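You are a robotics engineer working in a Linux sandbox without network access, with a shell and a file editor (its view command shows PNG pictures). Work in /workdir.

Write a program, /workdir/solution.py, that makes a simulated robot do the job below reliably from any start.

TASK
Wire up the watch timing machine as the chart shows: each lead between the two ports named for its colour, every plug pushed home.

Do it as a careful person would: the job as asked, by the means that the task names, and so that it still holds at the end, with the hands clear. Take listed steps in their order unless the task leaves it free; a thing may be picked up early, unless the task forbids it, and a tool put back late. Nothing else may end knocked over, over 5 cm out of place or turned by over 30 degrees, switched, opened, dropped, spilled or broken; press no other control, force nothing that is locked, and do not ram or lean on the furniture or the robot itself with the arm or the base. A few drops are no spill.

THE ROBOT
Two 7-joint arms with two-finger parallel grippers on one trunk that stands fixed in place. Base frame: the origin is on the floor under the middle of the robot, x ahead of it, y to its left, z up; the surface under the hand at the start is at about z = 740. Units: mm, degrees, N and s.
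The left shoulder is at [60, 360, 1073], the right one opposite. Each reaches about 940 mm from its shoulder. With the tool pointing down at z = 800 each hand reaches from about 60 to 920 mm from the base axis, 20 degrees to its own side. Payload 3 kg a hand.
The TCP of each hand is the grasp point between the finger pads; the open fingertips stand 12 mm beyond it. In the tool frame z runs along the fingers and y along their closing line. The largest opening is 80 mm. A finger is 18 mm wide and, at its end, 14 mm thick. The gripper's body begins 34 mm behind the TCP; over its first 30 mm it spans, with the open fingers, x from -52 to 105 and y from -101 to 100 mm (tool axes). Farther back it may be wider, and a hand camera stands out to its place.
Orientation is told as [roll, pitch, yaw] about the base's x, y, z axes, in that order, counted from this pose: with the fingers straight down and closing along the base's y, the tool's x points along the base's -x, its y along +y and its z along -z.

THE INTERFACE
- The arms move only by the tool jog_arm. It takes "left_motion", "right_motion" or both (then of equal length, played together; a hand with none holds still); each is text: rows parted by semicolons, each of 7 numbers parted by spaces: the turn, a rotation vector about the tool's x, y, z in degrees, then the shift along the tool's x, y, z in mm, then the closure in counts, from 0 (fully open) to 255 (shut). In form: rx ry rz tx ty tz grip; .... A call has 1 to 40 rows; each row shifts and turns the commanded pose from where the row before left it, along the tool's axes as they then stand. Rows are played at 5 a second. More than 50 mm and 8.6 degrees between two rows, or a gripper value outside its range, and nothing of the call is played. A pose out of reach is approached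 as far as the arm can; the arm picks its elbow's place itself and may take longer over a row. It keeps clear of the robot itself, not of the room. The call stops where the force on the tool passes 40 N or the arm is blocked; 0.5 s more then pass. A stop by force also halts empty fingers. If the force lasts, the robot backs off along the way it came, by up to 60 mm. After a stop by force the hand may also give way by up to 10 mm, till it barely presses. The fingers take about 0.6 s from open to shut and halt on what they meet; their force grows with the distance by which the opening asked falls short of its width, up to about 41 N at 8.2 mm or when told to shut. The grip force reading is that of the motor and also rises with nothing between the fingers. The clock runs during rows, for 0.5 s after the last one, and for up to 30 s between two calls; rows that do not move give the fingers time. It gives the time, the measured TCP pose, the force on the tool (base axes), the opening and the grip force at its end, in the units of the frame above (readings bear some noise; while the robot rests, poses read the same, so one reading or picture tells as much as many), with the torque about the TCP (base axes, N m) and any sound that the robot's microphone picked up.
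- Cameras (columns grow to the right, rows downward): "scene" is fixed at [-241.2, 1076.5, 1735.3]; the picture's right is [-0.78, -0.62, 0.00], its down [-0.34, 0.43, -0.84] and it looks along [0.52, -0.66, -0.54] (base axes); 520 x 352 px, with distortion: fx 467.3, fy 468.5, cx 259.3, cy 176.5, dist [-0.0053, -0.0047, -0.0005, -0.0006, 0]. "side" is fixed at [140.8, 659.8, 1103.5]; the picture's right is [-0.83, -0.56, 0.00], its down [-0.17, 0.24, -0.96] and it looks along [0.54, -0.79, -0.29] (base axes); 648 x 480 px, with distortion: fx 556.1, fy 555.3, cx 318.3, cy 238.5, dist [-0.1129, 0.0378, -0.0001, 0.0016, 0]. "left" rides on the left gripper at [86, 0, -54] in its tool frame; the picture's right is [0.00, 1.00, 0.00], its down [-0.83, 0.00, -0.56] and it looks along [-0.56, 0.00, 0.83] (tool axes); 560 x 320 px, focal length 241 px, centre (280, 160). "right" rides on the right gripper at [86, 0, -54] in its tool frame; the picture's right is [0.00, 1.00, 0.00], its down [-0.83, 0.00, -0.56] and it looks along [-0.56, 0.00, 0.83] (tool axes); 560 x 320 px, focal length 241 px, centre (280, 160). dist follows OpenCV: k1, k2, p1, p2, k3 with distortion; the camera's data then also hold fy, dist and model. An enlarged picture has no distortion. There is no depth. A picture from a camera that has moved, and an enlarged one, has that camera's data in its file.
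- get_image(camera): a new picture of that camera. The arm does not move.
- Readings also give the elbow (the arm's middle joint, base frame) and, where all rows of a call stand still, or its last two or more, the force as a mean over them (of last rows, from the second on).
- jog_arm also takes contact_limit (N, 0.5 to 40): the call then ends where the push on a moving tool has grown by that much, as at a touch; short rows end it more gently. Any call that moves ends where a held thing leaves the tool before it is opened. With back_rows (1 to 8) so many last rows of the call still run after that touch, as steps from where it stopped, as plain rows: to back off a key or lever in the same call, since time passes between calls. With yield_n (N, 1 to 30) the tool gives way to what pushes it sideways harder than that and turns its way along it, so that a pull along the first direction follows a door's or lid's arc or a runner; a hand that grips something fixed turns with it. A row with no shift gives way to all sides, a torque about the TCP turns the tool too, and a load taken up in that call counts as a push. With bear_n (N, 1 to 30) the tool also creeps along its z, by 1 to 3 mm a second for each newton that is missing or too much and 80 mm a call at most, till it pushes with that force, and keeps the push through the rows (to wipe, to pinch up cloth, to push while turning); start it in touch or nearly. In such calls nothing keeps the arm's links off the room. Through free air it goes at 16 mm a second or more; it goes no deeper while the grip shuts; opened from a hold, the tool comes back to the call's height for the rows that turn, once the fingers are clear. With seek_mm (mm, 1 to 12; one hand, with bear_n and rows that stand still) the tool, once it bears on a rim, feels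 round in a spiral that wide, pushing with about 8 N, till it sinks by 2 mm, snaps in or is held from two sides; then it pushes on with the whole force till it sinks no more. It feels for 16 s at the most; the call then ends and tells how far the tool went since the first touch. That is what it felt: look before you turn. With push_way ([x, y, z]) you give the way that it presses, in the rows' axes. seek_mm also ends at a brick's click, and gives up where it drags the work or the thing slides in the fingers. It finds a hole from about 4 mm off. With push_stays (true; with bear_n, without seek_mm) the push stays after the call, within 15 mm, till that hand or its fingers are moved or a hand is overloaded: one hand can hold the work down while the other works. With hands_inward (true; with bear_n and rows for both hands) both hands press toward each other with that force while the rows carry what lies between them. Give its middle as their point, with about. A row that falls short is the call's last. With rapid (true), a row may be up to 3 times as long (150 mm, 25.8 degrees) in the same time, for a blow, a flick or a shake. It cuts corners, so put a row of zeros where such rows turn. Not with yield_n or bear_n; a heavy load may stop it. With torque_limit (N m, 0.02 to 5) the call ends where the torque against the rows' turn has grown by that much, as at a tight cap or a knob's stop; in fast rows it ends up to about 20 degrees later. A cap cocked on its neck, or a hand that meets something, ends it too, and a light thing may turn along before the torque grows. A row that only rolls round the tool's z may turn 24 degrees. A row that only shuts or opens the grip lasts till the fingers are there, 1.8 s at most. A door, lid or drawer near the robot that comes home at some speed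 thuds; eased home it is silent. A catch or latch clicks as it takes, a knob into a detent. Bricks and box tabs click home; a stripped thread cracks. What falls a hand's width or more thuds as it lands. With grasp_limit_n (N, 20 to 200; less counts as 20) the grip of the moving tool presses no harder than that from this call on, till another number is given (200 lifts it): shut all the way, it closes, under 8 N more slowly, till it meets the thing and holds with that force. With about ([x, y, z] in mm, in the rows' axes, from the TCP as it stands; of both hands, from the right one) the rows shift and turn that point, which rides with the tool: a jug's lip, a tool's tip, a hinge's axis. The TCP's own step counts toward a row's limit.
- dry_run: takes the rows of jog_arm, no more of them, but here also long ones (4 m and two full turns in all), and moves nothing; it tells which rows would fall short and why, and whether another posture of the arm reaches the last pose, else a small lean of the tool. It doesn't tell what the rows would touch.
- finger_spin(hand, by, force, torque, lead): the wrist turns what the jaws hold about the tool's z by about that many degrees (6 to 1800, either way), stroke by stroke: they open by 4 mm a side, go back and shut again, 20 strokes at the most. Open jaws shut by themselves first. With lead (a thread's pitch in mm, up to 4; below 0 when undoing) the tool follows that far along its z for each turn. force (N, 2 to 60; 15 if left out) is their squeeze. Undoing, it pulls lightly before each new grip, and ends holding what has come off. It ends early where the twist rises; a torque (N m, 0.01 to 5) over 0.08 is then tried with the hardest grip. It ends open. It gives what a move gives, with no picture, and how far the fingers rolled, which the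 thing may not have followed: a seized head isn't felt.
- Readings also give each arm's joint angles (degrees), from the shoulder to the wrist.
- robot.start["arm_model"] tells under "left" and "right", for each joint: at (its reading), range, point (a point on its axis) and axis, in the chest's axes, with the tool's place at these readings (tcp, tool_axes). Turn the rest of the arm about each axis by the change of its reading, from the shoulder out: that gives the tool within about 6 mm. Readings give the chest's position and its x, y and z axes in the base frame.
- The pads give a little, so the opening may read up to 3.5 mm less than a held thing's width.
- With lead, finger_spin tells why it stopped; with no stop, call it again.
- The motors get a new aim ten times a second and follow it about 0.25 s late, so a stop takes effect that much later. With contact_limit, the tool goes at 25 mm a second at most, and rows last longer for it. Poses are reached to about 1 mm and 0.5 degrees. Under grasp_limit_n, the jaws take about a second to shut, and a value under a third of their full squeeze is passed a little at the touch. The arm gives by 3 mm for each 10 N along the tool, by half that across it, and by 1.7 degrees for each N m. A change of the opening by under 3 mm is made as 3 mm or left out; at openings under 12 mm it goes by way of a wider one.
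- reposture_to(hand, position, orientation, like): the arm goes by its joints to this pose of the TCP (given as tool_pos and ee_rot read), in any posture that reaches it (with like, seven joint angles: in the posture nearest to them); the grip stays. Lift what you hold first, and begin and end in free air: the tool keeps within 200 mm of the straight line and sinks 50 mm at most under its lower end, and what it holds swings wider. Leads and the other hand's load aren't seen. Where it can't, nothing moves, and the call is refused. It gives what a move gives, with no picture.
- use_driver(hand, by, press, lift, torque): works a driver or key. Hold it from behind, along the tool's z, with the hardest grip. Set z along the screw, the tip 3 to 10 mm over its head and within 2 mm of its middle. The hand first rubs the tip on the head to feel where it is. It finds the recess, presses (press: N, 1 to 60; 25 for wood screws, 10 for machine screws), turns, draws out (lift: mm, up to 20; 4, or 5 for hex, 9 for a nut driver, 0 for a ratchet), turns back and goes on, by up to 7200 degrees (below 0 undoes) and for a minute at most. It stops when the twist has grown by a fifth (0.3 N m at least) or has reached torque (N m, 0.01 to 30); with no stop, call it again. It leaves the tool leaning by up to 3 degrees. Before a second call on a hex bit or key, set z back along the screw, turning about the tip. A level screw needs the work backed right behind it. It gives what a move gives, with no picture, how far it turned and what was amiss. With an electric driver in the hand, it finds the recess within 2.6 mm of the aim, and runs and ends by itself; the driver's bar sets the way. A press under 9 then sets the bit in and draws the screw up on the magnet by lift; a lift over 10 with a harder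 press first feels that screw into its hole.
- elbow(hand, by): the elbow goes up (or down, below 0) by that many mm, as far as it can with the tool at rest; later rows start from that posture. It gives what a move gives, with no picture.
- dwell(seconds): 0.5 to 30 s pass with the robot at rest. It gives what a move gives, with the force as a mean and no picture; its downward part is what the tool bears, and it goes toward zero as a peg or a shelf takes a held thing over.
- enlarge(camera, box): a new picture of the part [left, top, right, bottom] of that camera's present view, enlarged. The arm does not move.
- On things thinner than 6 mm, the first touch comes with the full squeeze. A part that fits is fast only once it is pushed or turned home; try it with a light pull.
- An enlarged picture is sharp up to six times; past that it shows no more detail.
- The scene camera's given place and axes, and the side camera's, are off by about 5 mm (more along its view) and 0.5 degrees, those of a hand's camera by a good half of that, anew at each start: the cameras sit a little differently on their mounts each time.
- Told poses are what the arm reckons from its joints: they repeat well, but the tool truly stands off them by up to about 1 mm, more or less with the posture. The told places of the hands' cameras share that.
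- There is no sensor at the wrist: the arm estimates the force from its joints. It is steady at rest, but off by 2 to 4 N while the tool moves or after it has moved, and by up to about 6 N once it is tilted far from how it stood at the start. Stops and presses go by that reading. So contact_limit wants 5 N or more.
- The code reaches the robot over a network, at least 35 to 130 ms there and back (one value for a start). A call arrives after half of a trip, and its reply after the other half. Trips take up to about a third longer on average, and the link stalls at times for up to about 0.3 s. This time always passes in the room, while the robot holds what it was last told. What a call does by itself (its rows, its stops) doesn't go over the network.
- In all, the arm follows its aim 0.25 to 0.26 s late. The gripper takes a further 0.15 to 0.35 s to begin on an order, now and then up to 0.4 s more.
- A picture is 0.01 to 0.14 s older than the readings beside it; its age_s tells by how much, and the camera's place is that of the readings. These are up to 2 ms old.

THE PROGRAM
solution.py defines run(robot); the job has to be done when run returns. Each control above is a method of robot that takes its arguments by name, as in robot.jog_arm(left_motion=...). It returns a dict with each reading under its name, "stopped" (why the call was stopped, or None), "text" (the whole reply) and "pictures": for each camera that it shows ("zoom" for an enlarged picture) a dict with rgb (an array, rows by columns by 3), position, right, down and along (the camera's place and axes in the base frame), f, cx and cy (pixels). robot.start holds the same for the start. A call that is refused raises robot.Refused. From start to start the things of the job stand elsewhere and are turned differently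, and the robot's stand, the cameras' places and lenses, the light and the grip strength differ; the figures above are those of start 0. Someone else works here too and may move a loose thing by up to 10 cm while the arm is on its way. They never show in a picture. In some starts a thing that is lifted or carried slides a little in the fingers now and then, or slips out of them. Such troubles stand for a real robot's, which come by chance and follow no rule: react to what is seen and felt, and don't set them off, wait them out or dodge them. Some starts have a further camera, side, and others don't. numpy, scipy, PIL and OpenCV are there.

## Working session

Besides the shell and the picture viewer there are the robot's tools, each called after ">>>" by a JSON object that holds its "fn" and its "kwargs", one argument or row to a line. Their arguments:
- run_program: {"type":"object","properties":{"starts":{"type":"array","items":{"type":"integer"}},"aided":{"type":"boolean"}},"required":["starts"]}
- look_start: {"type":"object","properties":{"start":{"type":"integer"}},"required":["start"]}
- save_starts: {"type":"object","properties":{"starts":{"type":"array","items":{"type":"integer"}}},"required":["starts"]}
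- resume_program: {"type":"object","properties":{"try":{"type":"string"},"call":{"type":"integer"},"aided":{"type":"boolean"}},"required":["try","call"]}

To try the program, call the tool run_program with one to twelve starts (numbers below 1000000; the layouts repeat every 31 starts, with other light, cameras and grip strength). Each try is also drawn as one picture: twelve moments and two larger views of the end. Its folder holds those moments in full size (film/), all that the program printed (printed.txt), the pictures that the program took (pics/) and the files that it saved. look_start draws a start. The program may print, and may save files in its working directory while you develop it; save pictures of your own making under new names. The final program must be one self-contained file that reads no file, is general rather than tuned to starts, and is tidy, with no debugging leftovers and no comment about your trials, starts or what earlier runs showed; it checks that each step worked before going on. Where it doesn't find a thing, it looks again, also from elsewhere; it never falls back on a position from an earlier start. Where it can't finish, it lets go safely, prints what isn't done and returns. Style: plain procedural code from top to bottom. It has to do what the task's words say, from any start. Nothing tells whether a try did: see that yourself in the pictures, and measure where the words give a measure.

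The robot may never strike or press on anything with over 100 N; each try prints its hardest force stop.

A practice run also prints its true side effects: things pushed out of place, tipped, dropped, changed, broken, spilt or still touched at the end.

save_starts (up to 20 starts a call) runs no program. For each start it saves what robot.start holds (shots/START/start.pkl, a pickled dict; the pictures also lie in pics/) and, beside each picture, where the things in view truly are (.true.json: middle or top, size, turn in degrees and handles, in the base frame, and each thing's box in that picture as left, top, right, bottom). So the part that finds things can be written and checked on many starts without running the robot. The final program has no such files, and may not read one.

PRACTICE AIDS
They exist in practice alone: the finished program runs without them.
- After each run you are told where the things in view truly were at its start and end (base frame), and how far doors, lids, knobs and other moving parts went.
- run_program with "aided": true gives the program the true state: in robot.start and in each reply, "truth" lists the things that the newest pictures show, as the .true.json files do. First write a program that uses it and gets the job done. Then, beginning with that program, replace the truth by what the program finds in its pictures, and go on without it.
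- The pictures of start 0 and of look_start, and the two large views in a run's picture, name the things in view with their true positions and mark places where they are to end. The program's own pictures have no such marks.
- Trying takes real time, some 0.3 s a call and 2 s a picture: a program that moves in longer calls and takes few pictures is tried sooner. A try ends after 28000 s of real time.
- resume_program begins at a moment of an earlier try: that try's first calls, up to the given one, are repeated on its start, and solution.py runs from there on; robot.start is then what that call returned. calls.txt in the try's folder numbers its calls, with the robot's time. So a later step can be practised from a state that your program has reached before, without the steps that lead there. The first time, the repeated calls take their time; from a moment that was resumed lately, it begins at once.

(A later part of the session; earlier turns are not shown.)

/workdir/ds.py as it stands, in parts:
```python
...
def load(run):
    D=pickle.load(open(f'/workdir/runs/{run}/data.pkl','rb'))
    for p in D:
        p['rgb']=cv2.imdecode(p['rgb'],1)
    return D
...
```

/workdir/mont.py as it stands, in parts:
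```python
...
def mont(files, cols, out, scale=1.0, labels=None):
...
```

>>> {"fn": "run_program", "kwargs": {
  "starts": [21,22,23,24,25,26,27,28,29,30],
  "aided": false
}}

```text
start 21: the program ran to its end; ended at 822 s after 660 calls; force stops 0; side effects: none; picture: runs/026_start21/film.png
truly, at the start (base frame, mm): grey lead middle [599.0, 227.0, 742.0]; grey plug middle [727.0, 256.0, 745.0], turned -100.0 degrees; grey plug middle [708.0, 154.0, 745.0], turned -100.0 degrees; red lead middle [591.0, 162.0, 743.0]; red plug middle [714.0, 192.0, 747.0], turned -94.0 degrees; red plug middle [709.0, 113.0, 747.0], turned -94.0 degrees; yellow lead middle [580.0, 41.0, 742.0]; yellow plug middle [703.0, 76.0, 747.0], turned -92.0 degrees; yellow plug middle [700.0, -4.0, 747.0], turned -92.0 degrees; green lead middle [548.0, -115.0, 742.0]; green plug middle [659.0, -52.0, 747.0], turned -78.0 degrees; green plug middle [675.0, -130.0, 747.0], turned -78.0 degrees; blue lead middle [564.0, -227.0, 742.0]; blue plug middle [688.0, -193.0, 747.0], turned -93.0 degrees; blue plug middle [683.0, -273.0, 747.0], turned -93.0 degrees; black lead middle [583.0, -446.0, 742.0]
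truly, at the end (base frame, mm): grey lead middle [677.0, 203.0, 765.0]; grey plug middle [755.0, 315.0, 774.0], turned -90.0 degrees; grey plug middle [755.0, 70.0, 775.0], turned -90.0 degrees; red lead middle [655.0, 125.0, 758.0]; red plug middle [766.0, 223.0, 774.0], turned -90.0 degrees; red plug middle [766.0, 24.0, 774.0], turned -90.0 degrees; yellow lead middle [651.0, 59.0, 756.0]; yellow plug middle [766.0, 145.0, 774.0], turned -90.0 degrees; yellow plug middle [766.0, -22.0, 774.0], turned -90.0 degrees; green lead middle [651.0, -150.0, 756.0]; green plug middle [766.0, -68.0, 774.0], turned -90.0 degrees; green plug middle [766.0, -235.0, 774.0], turned -90.0 degrees; blue lead middle [655.0, -215.0, 755.0]; blue plug middle [766.0, -114.0, 774.0], turned -90.0 degrees; blue plug middle [766.0, -313.0, 774.0], turned -90.0 degrees; black lead middle [648.0, -278.0, 756.0]
Every plug is home.

start 22: the program ran to its end; ended at 823 s after 664 calls; force stops 0; side effects: none; picture: runs/026_start22/film.png
truly, at the start (base frame, mm): grey lead middle [505.0, 204.0, 743.0]; grey plug middle [629.0, 261.0, 745.0], turned -86.0 degrees; grey plug middle [622.0, 155.0, 745.0], turned -85.0 degrees; red lead middle [544.0, 137.0, 742.0]; red plug middle [657.0, 196.0, 747.0], turned -79.0 degrees; red plug middle [670.0, 116.0, 747.0], turned -82.0 degrees; yellow lead middle [543.0, 25.0, 742.0]; yellow plug middle [665.0, 65.0, 747.0], turned -90.0 degrees; yellow plug middle [665.0, -15.0, 747.0], turned -90.0 degrees; green lead middle [595.0, -121.0, 742.0]; green plug middle [716.0, -83.0, 747.0], turned -91.0 degrees; green plug middle [716.0, -162.0, 747.0], turned -91.0 degrees; blue lead middle [525.0, -195.0, 742.0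]; blue plug middle [653.0, -205.0, 747.0], turned -112.0 degrees; blue plug middle [622.0, -279.0, 747.0], turned -113.0 degrees; black lead middle [590.0, -418.0, 742.0]
truly, at the end (base frame, mm): grey lead middle [649.0, 193.0, 756.0]; grey plug middle [756.0, 315.0, 774.0], turned -90.0 degrees; grey plug middle [755.0, 70.0, 774.0], turned -90.0 degrees; red lead middle [655.0, 125.0, 757.0]; red plug middle [766.0, 223.0, 774.0], turned -90.0 degrees; red plug middle [766.0, 24.0, 774.0], turned -90.0 degrees; yellow lead middle [651.0, 59.0, 756.0]; yellow plug middle [766.0, 145.0, 774.0], turned -90.0 degrees; yellow plug middle [766.0, -22.0, 774.0], turned -90.0 degrees; green lead middle [651.0, -150.0, 756.0]; green plug middle [766.0, -68.0, 774.0], turned -90.0 degrees; green plug middle [766.0, -235.0, 774.0], turned -90.0 degrees; blue lead middle [655.0, -212.0, 756.0]; blue plug middle [766.0, -114.0, 774.0], turned -90.0 degrees; blue plug middle [766.0, -313.0, 774.0], turned -90.0 degrees; black lead middle [648.0, -281.0, 756.0]
Every plug is home.

start 23: the program ran to its end; ended at 845 s after 665 calls; force stops 0; side effects: none; picture: runs/026_start23/film.png
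truly, at the start (base frame, mm): grey lead middle [496.0, 301.0, 742.0]; grey plug middle [625.0, 327.0, 745.0], turned -102.0 degrees; grey plug middle [603.0, 226.0, 745.0], turned -102.0 degrees; red lead middle [554.0, 171.0, 742.0]; red plug middle [678.0, 198.0, 747.0], turned -96.0 degrees; red plug middle [670.0, 118.0, 747.0], turned -96.0 degrees; yellow lead middle [553.0, 44.0, 742.0]; yellow plug middle [681.0, 53.0, 747.0], turned -104.0 degrees; yellow plug middle [661.0, -24.0, 747.0], turned -104.0 degrees; green lead middle [584.0, -118.0, 742.0]; green plug middle [706.0, -82.0, 747.0], turned -92.0 degrees; green plug middle [704.0, -161.0, 747.0], turned -92.0 degrees; blue lead middle [510.0, -166.0, 744.0]; blue plug middle [630.0, -123.0, 747.0], turned -88.0 degrees; blue plug middle [633.0, -202.0, 747.0], turned -88.0 degrees; black lead middle [616.0, -438.0, 742.0]
truly, at the end (base frame, mm): grey lead middle [649.0, 193.0, 756.0]; grey plug middle [756.0, 315.0, 774.0], turned -90.0 degrees; grey plug middle [755.0, 70.0, 774.0], turned -90.0 degrees; red lead middle [655.0, 120.0, 755.0]; red plug middle [766.0, 223.0, 774.0], turned -90.0 degrees; red plug middle [766.0, 24.0, 774.0], turned -90.0 degrees; yellow lead middle [652.0, 62.0, 755.0]; yellow plug middle [766.0, 145.0, 774.0], turned -90.0 degrees; yellow plug middle [766.0, -22.0, 774.0], turned -90.0 degrees; green lead middle [651.0, -153.0, 755.0]; green plug middle [766.0, -68.0, 774.0], turned -90.0 degrees; green plug middle [766.0, -235.0, 774.0], turned -90.0 degrees; blue lead middle [654.0, -214.0, 757.0]; blue plug middle [766.0, -114.0, 774.0], turned -90.0 degrees; blue plug middle [766.0, -313.0, 774.0], turned -90.0 degrees; black lead middle [648.0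, -278.0, 756.0]
Every plug is home.

start 24: the program ran to its end; ended at 981 s after 747 calls; force stops 0; side effects: none; picture: runs/026_start24/film.png
truly, at the start (base frame, mm): grey lead middle [565.0, 294.0, 742.0]; grey plug middle [695.0, 316.0, 745.0], turned -103.0 degrees; grey plug middle [671.0, 215.0, 745.0], turned -103.0 degrees; red lead middle [517.0, 115.0, 742.0]; red plug middle [641.0, 146.0, 747.0], turned -94.0 degrees; red plug middle [635.0, 66.0, 747.0], turned -94.0 degrees; yellow lead middle [539.0, -51.0, 743.0]; yellow plug middle [653.0, 14.0, 747.0], turned -78.0 degrees; yellow plug middle [663.0, -64.0, 747.0], turned -77.0 degrees; green lead middle [556.0, -122.0, 743.0]; green plug middle [684.0, -109.0, 747.0], turned -100.0 degrees; green plug middle [664.0, -190.0, 747.0], turned -106.0 degrees; blue lead middle [564.0, -301.0, 742.0]; blue plug middle [683.0, -254.0, 747.0], turned -87.0 degrees; blue plug middle [688.0, -334.0, 747.0], turned -87.0 degrees; black lead middle [603.0, -452.0, 742.0]
truly, at the end (base frame, mm): grey lead middle [649.0, 143.0, 756.0]; grey plug middle [756.0, 265.0, 774.0], turned -90.0 degrees; grey plug middle [755.0, 20.0, 774.0], turned -90.0 degrees; red lead middle [655.0, 73.0, 756.0]; red plug middle [766.0, 173.0, 774.0], turned -90.0 degrees; red plug middle [766.0, -26.0, 774.0], turned -90.0 degrees; yellow lead middle [664.0, -23.0, 756.0]; yellow plug middle [766.0, 95.0, 774.0], turned -90.0 degrees; yellow plug middle [766.0, -72.0, 774.0], turned -90.0 degrees; green lead middle [656.0, -181.0, 756.0]; green plug middle [766.0, -118.0, 774.0], turned -90.0 degrees; green plug middle [766.0, -285.0, 774.0], turned -90.0 degrees; blue lead middle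 [655.0, -263.0, 755.0]; blue plug middle [766.0, -164.0, 774.0], turned -90.0 degrees; blue plug middle [766.0, -363.0, 774.0], turned -90.0 degrees; black lead middle [648.0, -328.0, 755.0]
Every plug is home.

start 25: the program ran to its end; ended at 846 s after 666 calls; force stops 0; side effects: none; picture: runs/026_start25/film.png
truly, at the start (base frame, mm): grey lead middle [522.0, 300.0, 742.0]; grey plug middle [653.0, 316.0, 745.0], turned -106.0 degrees; grey plug middle [624.0, 216.0, 745.0], turned -106.0 degrees; red lead middle [486.0, 43.0, 744.0]; red plug middle [608.0, 87.0, 747.0], turned -89.0 degrees; red plug middle [606.0, 7.0, 747.0], turned -84.0 degrees; yellow lead middle [558.0, -2.0, 742.0]; yellow plug middle [676.0, 47.0, 747.0], turned -86.0 degrees; yellow plug middle [682.0, -33.0, 747.0], turned -86.0 degrees; green lead middle [542.0, -109.0, 742.0]; green plug middle [666.0, -77.0, 747.0], turned -94.0 degrees; green plug middle [660.0, -157.0, 747.0], turned -94.0 degrees; blue lead middle [529.0, -258.0, 742.0]; blue plug middle [641.0, -198.0, 747.0], turned -80.0 degrees; blue plug middle [655.0, -276.0, 747.0], turned -80.0 degrees; black lead middle [567.0, -278.0, 743.0]
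truly, at the end (base frame, mm): grey lead middle [649.0, 193.0, 756.0]; grey plug middle [755.0, 315.0, 774.0], turned -90.0 degrees; grey plug middle [755.0, 70.0, 774.0], turned -90.0 degrees; red lead middle [655.0, 123.0, 757.0]; red plug middle [766.0, 223.0, 774.0], turned -90.0 degrees; red plug middle [766.0, 24.0, 774.0], turned -90.0 degrees; yellow lead middle [651.0, 63.0, 755.0]; yellow plug middle [766.0, 145.0, 774.0], turned -90.0 degrees; yellow plug middle [766.0, -22.0, 774.0], turned -90.0 degrees; green lead middle [651.0, -149.0, 756.0]; green plug middle [766.0, -68.0, 774.0], turned -90.0 degrees; green plug middle [766.0, -235.0, 774.0], turned -90.0 degrees; blue lead middle [655.0, -212.0, 755.0]; blue plug middle [766.0, -114.0, 774.0], turned -90.0 degrees; blue plug middle [766.0, -313.0, 774.0], turned -90.0 degrees; black lead middle [648.0, -282.0, 755.0]
Every plug is home.

start 26: the program ran to its end; ended at 1171 s after 927 calls; force stops 0; side effects: none; picture: runs/026_start26/film.png
truly, at the start (base frame, mm): grey lead middle [509.0, 337.0, 742.0]; grey plug middle [640.0, 333.0, 745.0], turned -115.0 degrees; grey plug middle [596.0, 239.0, 745.0], turned -115.0 degrees; red lead middle [591.0, 35.0, 742.0]; red plug middle [703.0, 94.0, 747.0], turned -80.0 degrees; red plug middle [719.0, 15.0, 747.0], turned -81.0 degrees; yellow lead middle [599.0, 29.0, 743.0]; yellow plug middle [730.0, 61.0, 747.0], turned -95.0 degrees; yellow plug middle [710.0, -20.0, 747.0], turned -92.0 degrees; green lead middle [571.0, -108.0, 742.0]; green plug middle [688.0, -57.0, 747.0], turned -85.0 degrees; green plug middle [695.0, -137.0, 747.0], turned -85.0 degrees; blue lead middle [507.0, -262.0, 742.0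]; blue plug middle [609.0, -185.0, 747.0], turned -72.0 degrees; blue plug middle [634.0, -262.0, 747.0], turned -72.0 degrees; black lead middle [513.0, -421.0, 742.0]
truly, at the end (base frame, mm): grey lead middle [649.0, 191.0, 757.0]; grey plug middle [756.0, 315.0, 774.0], turned -90.0 degrees; grey plug middle [755.0, 70.0, 774.0], turned -90.0 degrees; red lead middle [655.0, 124.0, 755.0]; red plug middle [766.0, 223.0, 774.0], turned -90.0 degrees; red plug middle [766.0, 24.0, 774.0], turned -90.0 degrees; yellow lead middle [651.0, 65.0, 756.0]; yellow plug middle [766.0, 145.0, 774.0], turned -90.0 degrees; yellow plug middle [766.0, -22.0, 774.0], turned -90.0 degrees; green lead middle [651.0, -150.0, 756.0]; green plug middle [766.0, -68.0, 774.0], turned -90.0 degrees; green plug middle [766.0, -235.0, 774.0], turned -90.0 degrees; blue lead middle [655.0, -214.0, 755.0]; blue plug middle [766.0, -114.0, 774.0], turned -90.0 degrees; blue plug middle [766.0, -313.0, 774.0], turned -90.0 degrees; black lead middle [648.0, -281.0, 755.0]
Every plug is home.

start 27: the program ran to its end; ended at 887 s after 686 calls; force stops 0; side effects: none; picture: runs/026_start27/film.png
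truly, at the start (base frame, mm): grey lead middle [520.0, 259.0, 743.0]; grey plug middle [653.0, 257.0, 745.0], turned -115.0 degrees; grey plug middle [605.0, 156.0, 745.0], turned -116.0 degrees; red lead middle [576.0, 143.0, 742.0]; red plug middle [698.0, 182.0, 747.0], turned -95.0 degrees; red plug middle [696.0, 102.0, 747.0], turned -92.0 degrees; yellow lead middle [570.0, -20.0, 743.0]; yellow plug middle [671.0, 58.0, 747.0], turned -70.0 degrees; yellow plug middle [698.0, -18.0, 747.0], turned -72.0 degrees; green lead middle [563.0, -70.0, 743.0]; green plug middle [692.0, -77.0, 747.0], turned -107.0 degrees; green plug middle [661.0, -150.0, 747.0], turned -111.0 degrees; blue lead middle [592.0, -305.0, 742.0]; blue plug middle [680.0, -213.0, 747.0], turned -62.0 degrees; blue plug middle [718.0, -284.0, 747.0], turned -62.0 degrees; black lead middle [573.0, -436.0, 742.0]
truly, at the end (base frame, mm): grey lead middle [649.0, 193.0, 757.0]; grey plug middle [756.0, 315.0, 774.0], turned -90.0 degrees; grey plug middle [755.0, 70.0, 775.0], turned -90.0 degrees; red lead middle [655.0, 126.0, 755.0]; red plug middle [766.0, 223.0, 774.0], turned -90.0 degrees; red plug middle [766.0, 24.0, 774.0], turned -90.0 degrees; yellow lead middle [662.0, 30.0, 759.0]; yellow plug middle [766.0, 145.0, 774.0], turned -90.0 degrees; yellow plug middle [766.0, -22.0, 774.0], turned -90.0 degrees; green lead middle [657.0, -130.0, 756.0]; green plug middle [766.0, -68.0, 774.0], turned -90.0 degrees; green plug middle [766.0, -235.0, 774.0], turned -90.0 degrees; blue lead middle [655.0, -214.0, 756.0]; blue plug middle [766.0, -114.0, 774.0], turned -90.0 degrees; blue plug middle [766.0, -313.0, 774.0], turned -90.0 degrees; black lead middle [648.0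, -278.0, 756.0]
Every plug is home.

start 28: the program ran to its end; ended at 848 s after 660 calls; force stops 0; side effects: none; picture: runs/026_start28/film.png
truly, at the start (base frame, mm): grey lead middle [563.0, 372.0, 742.0]; grey plug middle [692.0, 347.0, 745.0], turned -124.0 degrees; grey plug middle [633.0, 261.0, 745.0], turned -124.0 degrees; red lead middle [589.0, 186.0, 742.0]; red plug middle [714.0, 211.0, 747.0], turned -97.0 degrees; red plug middle [704.0, 131.0, 747.0], turned -97.0 degrees; yellow lead middle [573.0, 15.0, 742.0]; yellow plug middle [691.0, 70.0, 747.0], turned -79.0 degrees; yellow plug middle [695.0, -10.0, 747.0], turned -85.0 degrees; green lead middle [586.0, -84.0, 742.0]; green plug middle [710.0, -72.0, 747.0], turned -98.0 degrees; green plug middle [697.0, -150.0, 747.0], turned -104.0 degrees; blue lead middle [591.0, -218.0, 742.0]; blue plug middle [718.0, -206.0, 747.0], turned -103.0 degrees; blue plug middle [700.0, -284.0, 747.0], turned -103.0 degrees; black lead middle [590.0, -379.0, 742.0]
truly, at the end (base frame, mm): grey lead middle [649.0, 193.0, 756.0]; grey plug middle [755.0, 315.0, 774.0], turned -90.0 degrees; grey plug middle [755.0, 70.0, 774.0], turned -90.0 degrees; red lead middle [655.0, 122.0, 757.0]; red plug middle [766.0, 223.0, 774.0], turned -90.0 degrees; red plug middle [766.0, 24.0, 774.0], turned -90.0 degrees; yellow lead middle [651.0, 59.0, 756.0]; yellow plug middle [766.0, 145.0, 774.0], turned -90.0 degrees; yellow plug middle [766.0, -22.0, 774.0], turned -90.0 degrees; green lead middle [651.0, -149.0, 756.0]; green plug middle [766.0, -68.0, 774.0], turned -90.0 degrees; green plug middle [766.0, -235.0, 774.0], turned -90.0 degrees; blue lead middle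 [655.0, -216.0, 755.0]; blue plug middle [766.0, -114.0, 774.0], turned -90.0 degrees; blue plug middle [766.0, -313.0, 774.0], turned -90.0 degrees; black lead middle [648.0, -278.0, 756.0]
Every plug is home.

start 29: the program ran to its end; ended at 1023 s after 746 calls; force stops 0; side effects: none; picture: runs/026_start29/film.png
truly, at the start (base frame, mm): grey lead middle [518.0, 442.0, 742.0]; grey plug middle [649.0, 439.0, 745.0], turned -115.0 degrees; grey plug middle [605.0, 344.0, 745.0], turned -115.0 degrees; red lead middle [506.0, 225.0, 742.0]; red plug middle [622.0, 276.0, 747.0], turned -85.0 degrees; red plug middle [630.0, 196.0, 747.0], turned -85.0 degrees; yellow lead middle [555.0, 83.0, 743.0]; yellow plug middle [665.0, 153.0, 747.0], turned -74.0 degrees; yellow plug middle [679.0, 76.0, 747.0], turned -78.0 degrees; green lead middle [538.0, -5.0, 744.0]; green plug middle [653.0, 26.0, 747.0], turned -99.0 degrees; green plug middle [664.0, -50.0, 747.0], turned -94.0 degrees; blue lead middle [572.0, -158.0, 743.0]; blue plug middle [679.0, -87.0, 747.0], turned -75.0 degrees; blue plug middle [700.0, -168.0, 747.0], turned -76.0 degrees; black lead middle [503.0, -234.0, 743.0]
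truly, at the end (base frame, mm): grey lead middle [649.0, 291.0, 756.0]; grey plug middle [756.0, 415.0, 774.0], turned -90.0 degrees; grey plug middle [756.0, 170.0, 774.0], turned -90.0 degrees; red lead middle [655.0, 224.0, 756.0]; red plug middle [766.0, 323.0, 774.0], turned -90.0 degrees; red plug middle [766.0, 124.0, 774.0], turned -90.0 degrees; yellow lead middle [663.0, 129.0, 756.0]; yellow plug middle [766.0, 245.0, 774.0], turned -90.0 degrees; yellow plug middle [766.0, 78.0, 774.0], turned -90.0 degrees; green lead middle [657.0, -29.0, 756.0]; green plug middle [766.0, 32.0, 774.0], turned -90.0 degrees; green plug middle [766.0, -135.0, 774.0], turned -90.0 degrees; blue lead middle [658.0, -113.0, 753.0]; blue plug middle [766.0, -14.0, 774.0], turned -90.0 degrees; blue plug middle [766.0, -213.0, 774.0], turned -90.0 degrees; black lead middle [649.0, -177.0, 755.0]
Every plug is home.

start 30: the program ran to its end; ended at 880 s after 695 calls; force stops 0; side effects: none; picture: runs/026_start30/film.png
truly, at the start (base frame, mm): grey lead middle [493.0, 237.0, 742.0]; grey plug middle [615.0, 287.0, 745.0], turned -91.0 degrees; grey plug middle [613.0, 183.0, 745.0], turned -91.0 degrees; red lead middle [582.0, 223.0, 743.0]; red plug middle [708.0, 240.0, 747.0], turned -102.0 degrees; red plug middle [691.0, 161.0, 747.0], turned -102.0 degrees; yellow lead middle [544.0, 55.0, 742.0]; yellow plug middle [659.0, 111.0, 747.0], turned -83.0 degrees; yellow plug middle [669.0, 31.0, 747.0], turned -83.0 degrees; green lead middle [559.0, -42.0, 742.0]; green plug middle [685.0, -24.0, 747.0], turned -100.0 degrees; green plug middle [671.0, -103.0, 747.0], turned -100.0 degrees; blue lead middle [582.0, -172.0,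 742.0]; blue plug middle [707.0, -147.0, 747.0], turned -97.0 degrees; blue plug middle [697.0, -227.0, 747.0], turned -97.0 degrees; black lead middle [546.0, -384.0, 742.0]
truly, at the end (base frame, mm): grey lead middle [649.0, 243.0, 756.0]; grey plug middle [756.0, 365.0, 774.0], turned -90.0 degrees; grey plug middle [755.0, 120.0, 774.0], turned -90.0 degrees; red lead middle [656.0, 173.0, 756.0]; red plug middle [766.0, 273.0, 774.0], turned -90.0 degrees; red plug middle [766.0, 74.0, 774.0], turned -90.0 degrees; yellow lead middle [651.0, 110.0, 756.0]; yellow plug middle [766.0, 195.0, 774.0], turned -90.0 degrees; yellow plug middle [766.0, 28.0, 774.0], turned -90.0 degrees; green lead middle [651.0, -102.0, 756.0]; green plug middle [766.0, -18.0, 774.0], turned -90.0 degrees; green plug middle [766.0, -185.0, 774.0], turned -90.0 degrees; blue lead middle [655.0, -160.0, 755.0]; blue plug middle [766.0, -64.0, 774.0], turned -90.0 degrees; blue plug middle [766.0, -263.0, 774.0], turned -90.0 degrees; black lead middle [648.0, -231.0, 757.0]
Every plug is home.
```

```bash
cd /workdir && ls runs/026_start21 runs/026_start21/film; ls runs/026_start21/pics | tail -30; cat ds.py mont.py; tail -5 runs/026_start21/calls.txt | cut -c1-200; ls start0/pics
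```

```text
runs/026_start21:
calls.txt
film
film.png
pics
printed.txt
solution.py

runs/026_start21/film:
00_0s.png
01_36s.png
02_71s.png
03_106s.png
04_149s.png
05_209s.png
06_257s.png
07_361s.png
08_500s.png
09_616s.png
10_722s.png
11_822s.png
649_zoom.json
649_zoom.png
657_zoom.json
657_zoom.png
682_zoom.json
682_zoom.png
686_zoom.json
686_zoom.png
688_zoom.json
688_zoom.png
690_zoom.json
690_zoom.png
692_zoom.json
692_zoom.png
694_zoom.json
694_zoom.png
696_zoom.json
696_zoom.png
699_zoom.json
699_zoom.png
704_zoom.json
704_zoom.png
707_zoom.json
707_zoom.png
710_zoom.json
710_zoom.png
712_zoom.json
712_zoom.png
714_zoom.json
714_zoom.png
import pickle, cv2, numpy as np, glob
def load(run):
    D=pickle.load(open(f'/workdir/runs/{run}/data.pkl','rb'))
    for p in D:
        p['rgb']=cv2.imdecode(p['rgb'],1)
    return D
def bgr(p): return np.ascontiguousarray(p['rgb'][...,::-1])
import sys, cv2, numpy as np
def mont(files, cols, out, scale=1.0, labels=None):
    ims=[cv2.imread(f) if isinstance(f,str) else f for f in files]
    ims=[i if i is not None else np.zeros((10,10,3),np.uint8) for i in ims]
    ims=[cv2.resize(i,None,fx=scale,fy=scale,interpolation=cv2.INTER_CUBIC if scale>1 else cv2.INTER_AREA) for i in ims]
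    h=max(i.shape[0] for i in ims); w=max(i.shape[1] for i in ims)
    rows=(len(ims)+cols-1)//cols
    M=np.zeros((rows*h,cols*w,3),np.uint8)
    for k,i in enumerate(ims):
        i=i.copy()
        if labels: cv2.putText(i,str(labels[k]),(4,16),0,0.55,(0,255,255),2)
        M[k//cols*h:k//cols*h+i.shape[0],k%cols*w:k%cols*w+i.shape[1]]=i
    cv2.imwrite(out,M)
if __name__=='__main__':
    mont(sys.argv[4:],int(sys.argv[2]),sys.argv[1],float(sys.argv[3]),[f.split('/')[-1][:-4] for f in sys.argv[4:]])
656 817.7 s jog_arm
657 817.8 s enlarge
658 819.4 s jog_arm
659 819.4 s enlarge
660 822.4 s jog_arm
000_left.json
000_left.png
000_right.json
000_right.png
000_scene.json
000_scene.png
000_side.json
000_side.png
```

View /workdir/runs/026_start21/film.png

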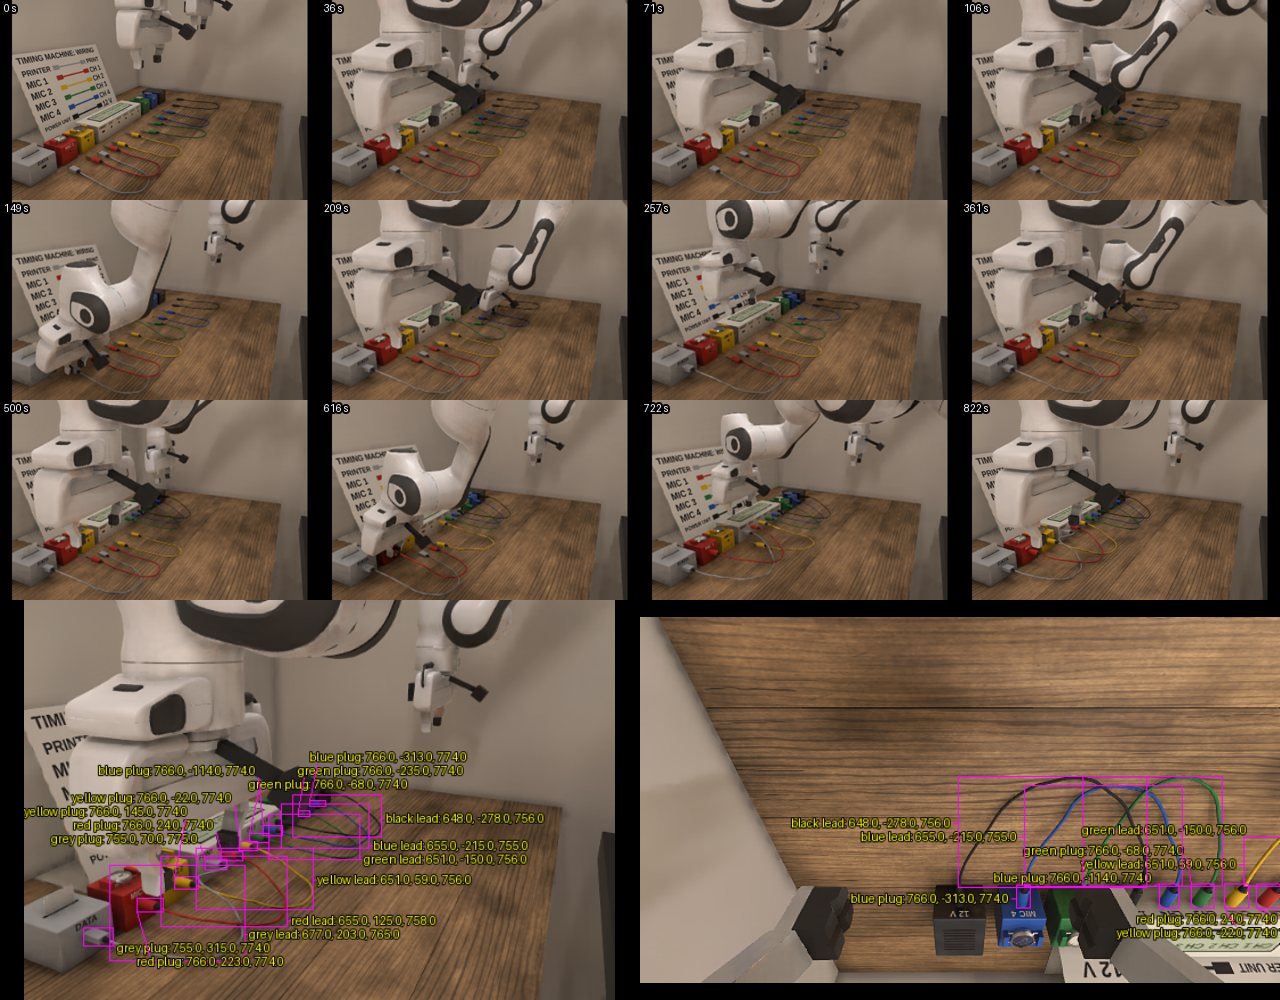

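>>> {"fn": "save_starts", "kwargs": {
  "starts": [21,22,23,24,25,26,27,28,29,30]
}}

```text
shots/21: start.pkl, pics/000_scene.true.json, pics/000_right.true.json, pics/000_left.true.json, pics/000_side.true.json
shots/22: start.pkl, pics/000_scene.true.json, pics/000_right.true.json, pics/000_left.true.json, pics/000_side.true.json
shots/23: start.pkl, pics/000_scene.true.json, pics/000_right.true.json, pics/000_left.true.json, pics/000_side.true.json
shots/24: start.pkl, pics/000_scene.true.json, pics/000_right.true.json, pics/000_left.true.json, pics/000_side.true.json
shots/25: start.pkl, pics/000_scene.true.json, pics/000_right.true.json, pics/000_left.true.json, pics/000_side.true.json
shots/26: start.pkl, pics/000_scene.true.json, pics/000_right.true.json, pics/000_left.true.json, pics/000_side.true.json
shots/27: start.pkl, pics/000_scene.true.json, pics/000_right.true.json, pics/000_left.true.json, pics/000_side.true.json
shots/28: start.pkl, pics/000_scene.true.json, pics/000_right.true.json, pics/000_left.true.json, pics/000_side.true.json
shots/29: start.pkl, pics/000_scene.true.json, pics/000_right.true.json, pics/000_left.true.json, pics/000_side.true.json
shots/30: start.pkl, pics/000_scene.true.json, pics/000_right.true.json, pics/000_left.true.json, pics/000_side.true.json
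```

```bash
cd /workdir && cat > chk.py <<'E'
import glob, json, cv2, numpy as np
from mont import mont
S=range(21,31)
ims=[cv2.imread(f'shots/{s}/pics/000_side.png')[90:400,0:380] for s in S]
mont(ims,4,'tmp/charts.png',1.0,list(S))
ims=[];lab=[]
for s in S:
    f=sorted(glob.glob(f'runs/026_start{s}/pics/*_zoom.png'),key=lambda p:int(p.split('/')[-1].split('_')[0]))[-12:]
    for k,n in ((0,'PWR'),(3,'12V')):
        i=cv2.imread(f[k]); h,w=i.shape[:2]
        i=i[h//2-h//3:h//2+h//3, w//2-w//6:w//2+w//6]
        i=cv2.resize(i,(250,290),interpolation=cv2.INTER_CUBIC)
        i=(255*(i/255.0)**0.6).astype(np.uint8)
        ims.append(i); lab.append(f'{s} {n}')
mont(ims,6,'tmp/black.png',1.0,lab)
E
python3 chk.py
```

```text
(no output)
```

View /workdir/tmp/charts.png

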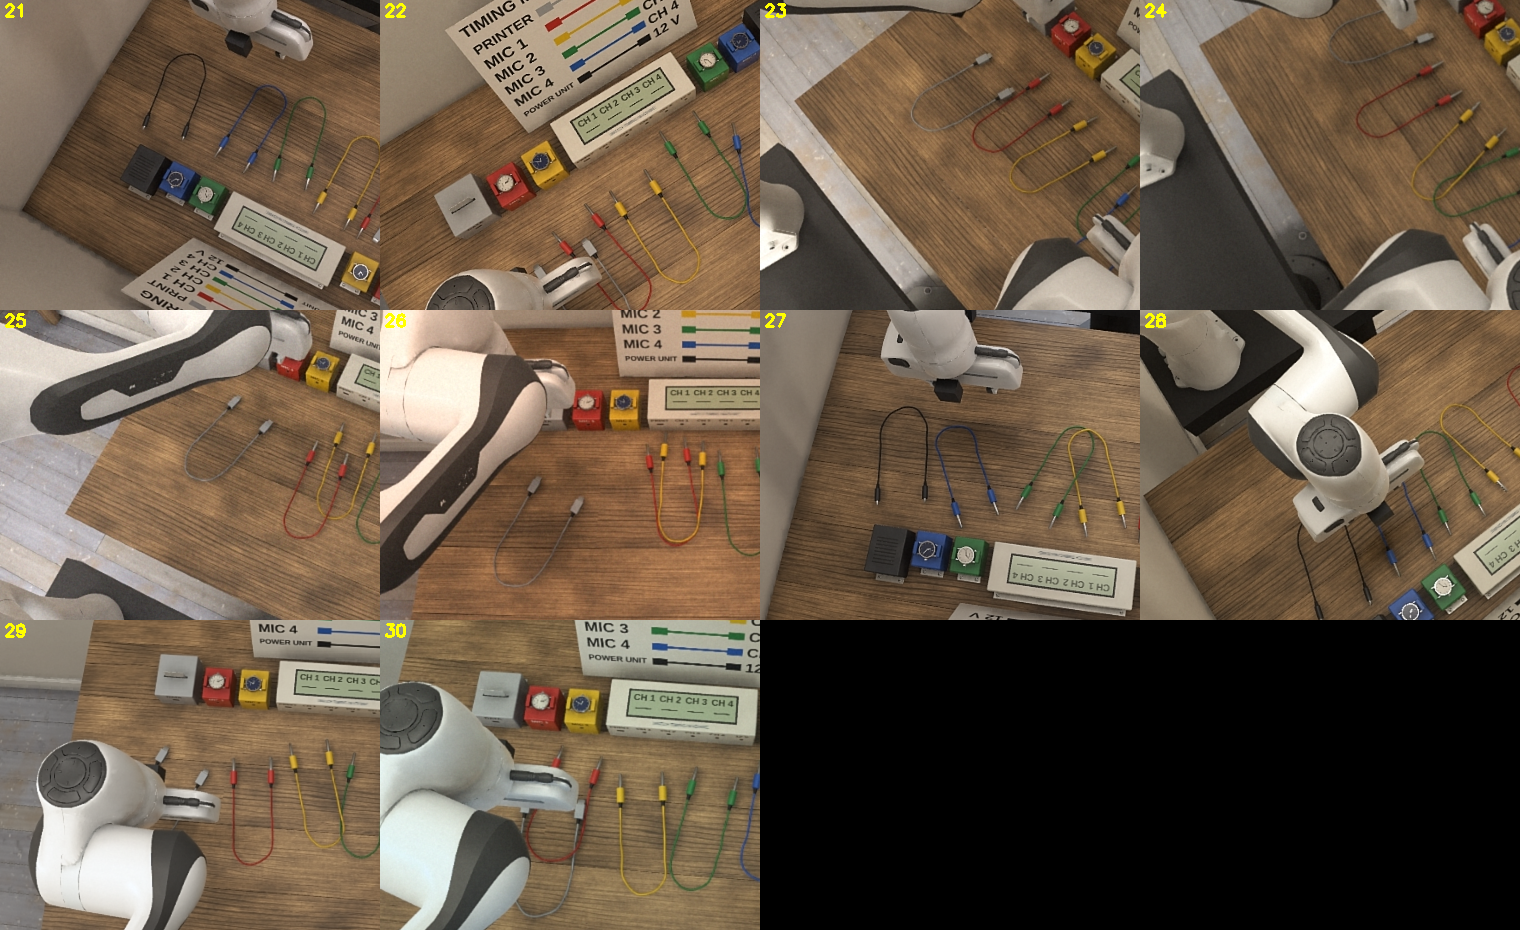

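View /workdir/tmp/black.png

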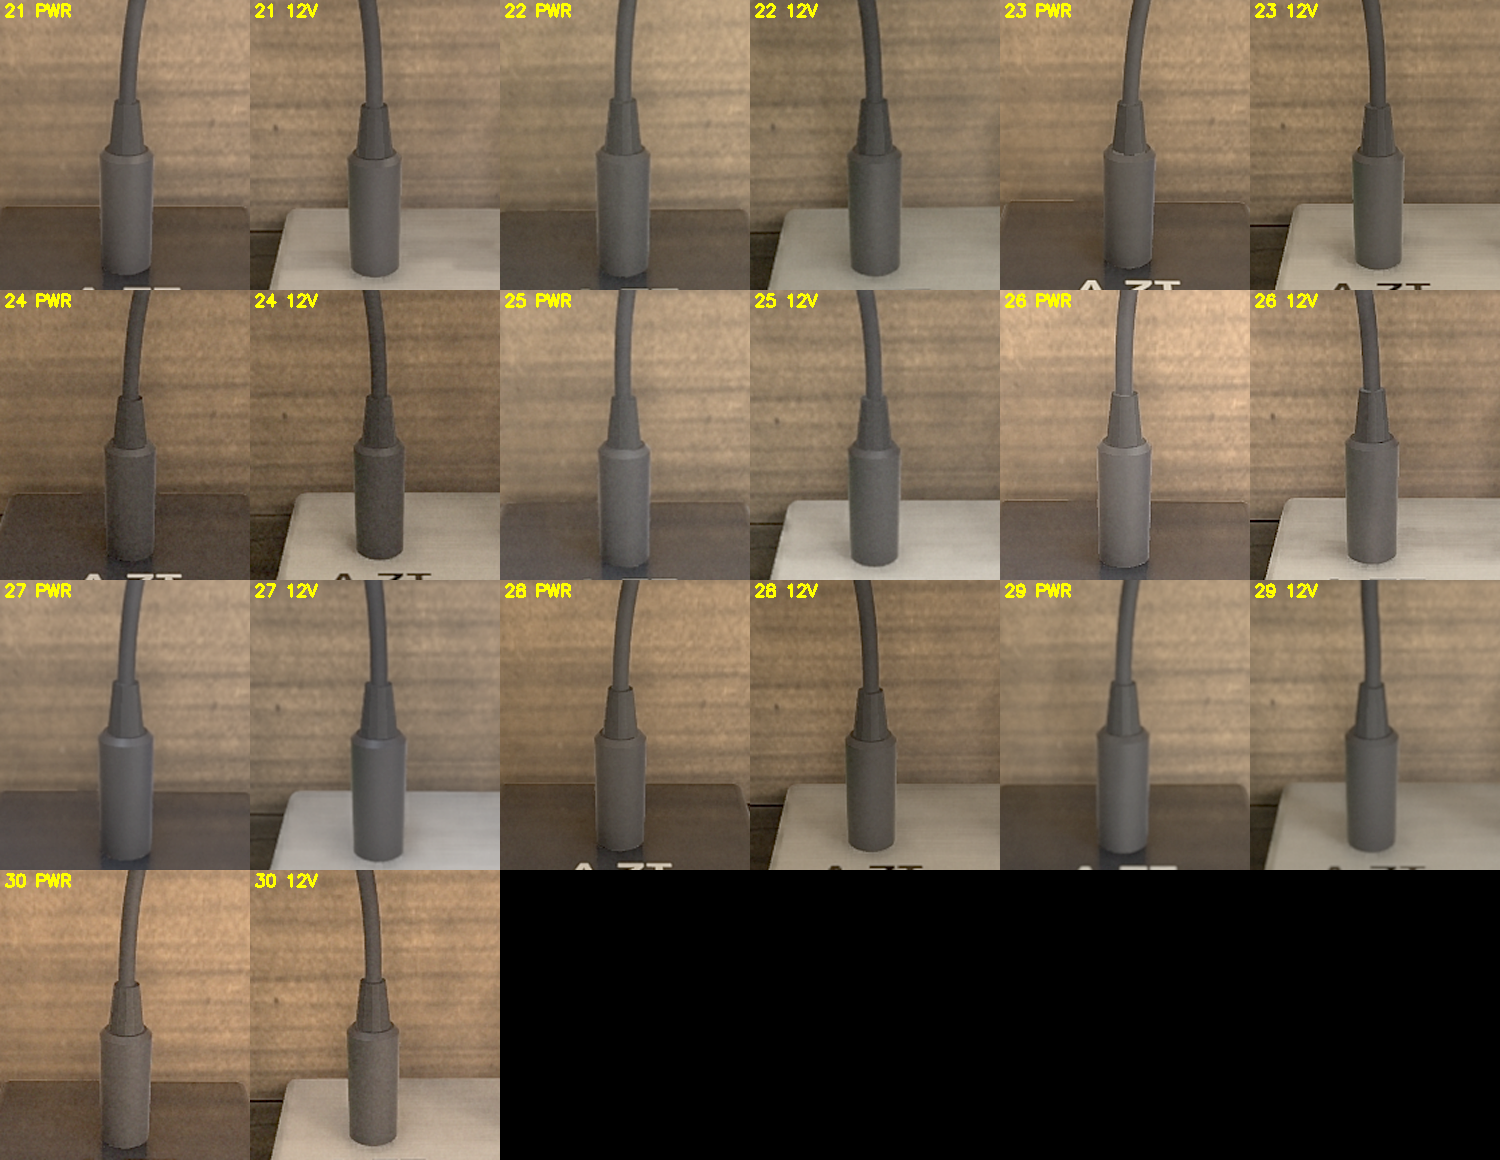

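```bash
cd /workdir && cat > chk2.py <<'E'
import glob, json, cv2, numpy as np
from mont import mont
S=range(21,31)
ims=[]
for s in S:
    i=cv2.imread(f'runs/026_start{s}/film/00_0s.png'); h,w=i.shape[:2]
    ims.append(cv2.resize(i[int(.1*h):int(.85*h),:int(.6*w)],(380,350),interpolation=cv2.INTER_CUBIC))
mont(ims,4,'tmp/charts.png',1.0,list(S))
ims=[];lab=[]
for s in (311,315,316,318,320,323,325,328):
    f=sorted(glob.glob(f'runs/025_start{s}/pics/*_zoom.png'),key=lambda p:int(p.split('/')[-1].split('_')[0]))[-12:]
    for k,n in ((0,'PWR'),(3,'12V')):
        i=cv2.imread(f[k]); h,w=i.shape[:2]
        i=i[h//2-h//3:h//2+h//3+20, w//2-w//6:w//2+w//6]
        i=cv2.resize(i,(180,215),interpolation=cv2.INTER_CUBIC)
        i=(255*(i/255.0)**0.6).astype(np.uint8)
        ims.append(i); lab.append(f'{s} {n}')
mont(ims,8,'tmp/black.png',1.0,lab)
for s in S:
    z=[json.load(open(p)) for p in sorted(glob.glob(f'runs/026_start{s}/pics/*_zoom.json'),key=lambda p:int(p.split('/')[-1].split('_')[0]))]
    print(s,len(z),len(glob.glob(f'runs/026_start{s}/pics/*.png')))
print(z[0])
E
python3 chk2.py; head -20 runs/026_start26/calls.txt; ls runs/026_start26/pics | head -20
```

```text
21 72 126
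22 74 119
23 74 119
24 80 151
25 74 125
26 97 150
27 76 136
28 76 121
29 76 148
30 76 134
{'position': [434.8, 401.6, 1014.1], 'right': [0.0005, 1.0, -0.0006], 'down': [0.8286, -0.0001, 0.5599], 'along': [0.5599, -0.0009, -0.8286], 'f': 643.8, 'cx': -53.3, 'cy': -106.7, 'age_s': 0.106}
1 1.8 s jog_arm
2 1.9 s enlarge
3 2.0 s enlarge
4 4.2 s jog_arm
5 4.3 s enlarge
6 4.4 s enlarge
7 7.2 s jog_arm
8 8.4 s jog_arm
9 10.9 s jog_arm
10 11.0 s get_image
11 11.1 s get_image
12 14.0 s jog_arm
13 15.6 s jog_arm
14 15.7 s enlarge
15 17.2 s jog_arm
16 18.4 s jog_arm
17 18.5 s enlarge
18 19.3 s jog_arm
19 21.1 s jog_arm
20 21.2 s enlarge
000_left.json
000_left.png
000_right.json
000_right.png
000_scene.json
000_scene.png
000_side.json
000_side.png
002_zoom.json
002_zoom.png
003_zoom.json
003_zoom.png
005_zoom.json
005_zoom.png
006_zoom.json
006_zoom.png
011_left.json
011_left.png
012_right.json
012_right.png
```

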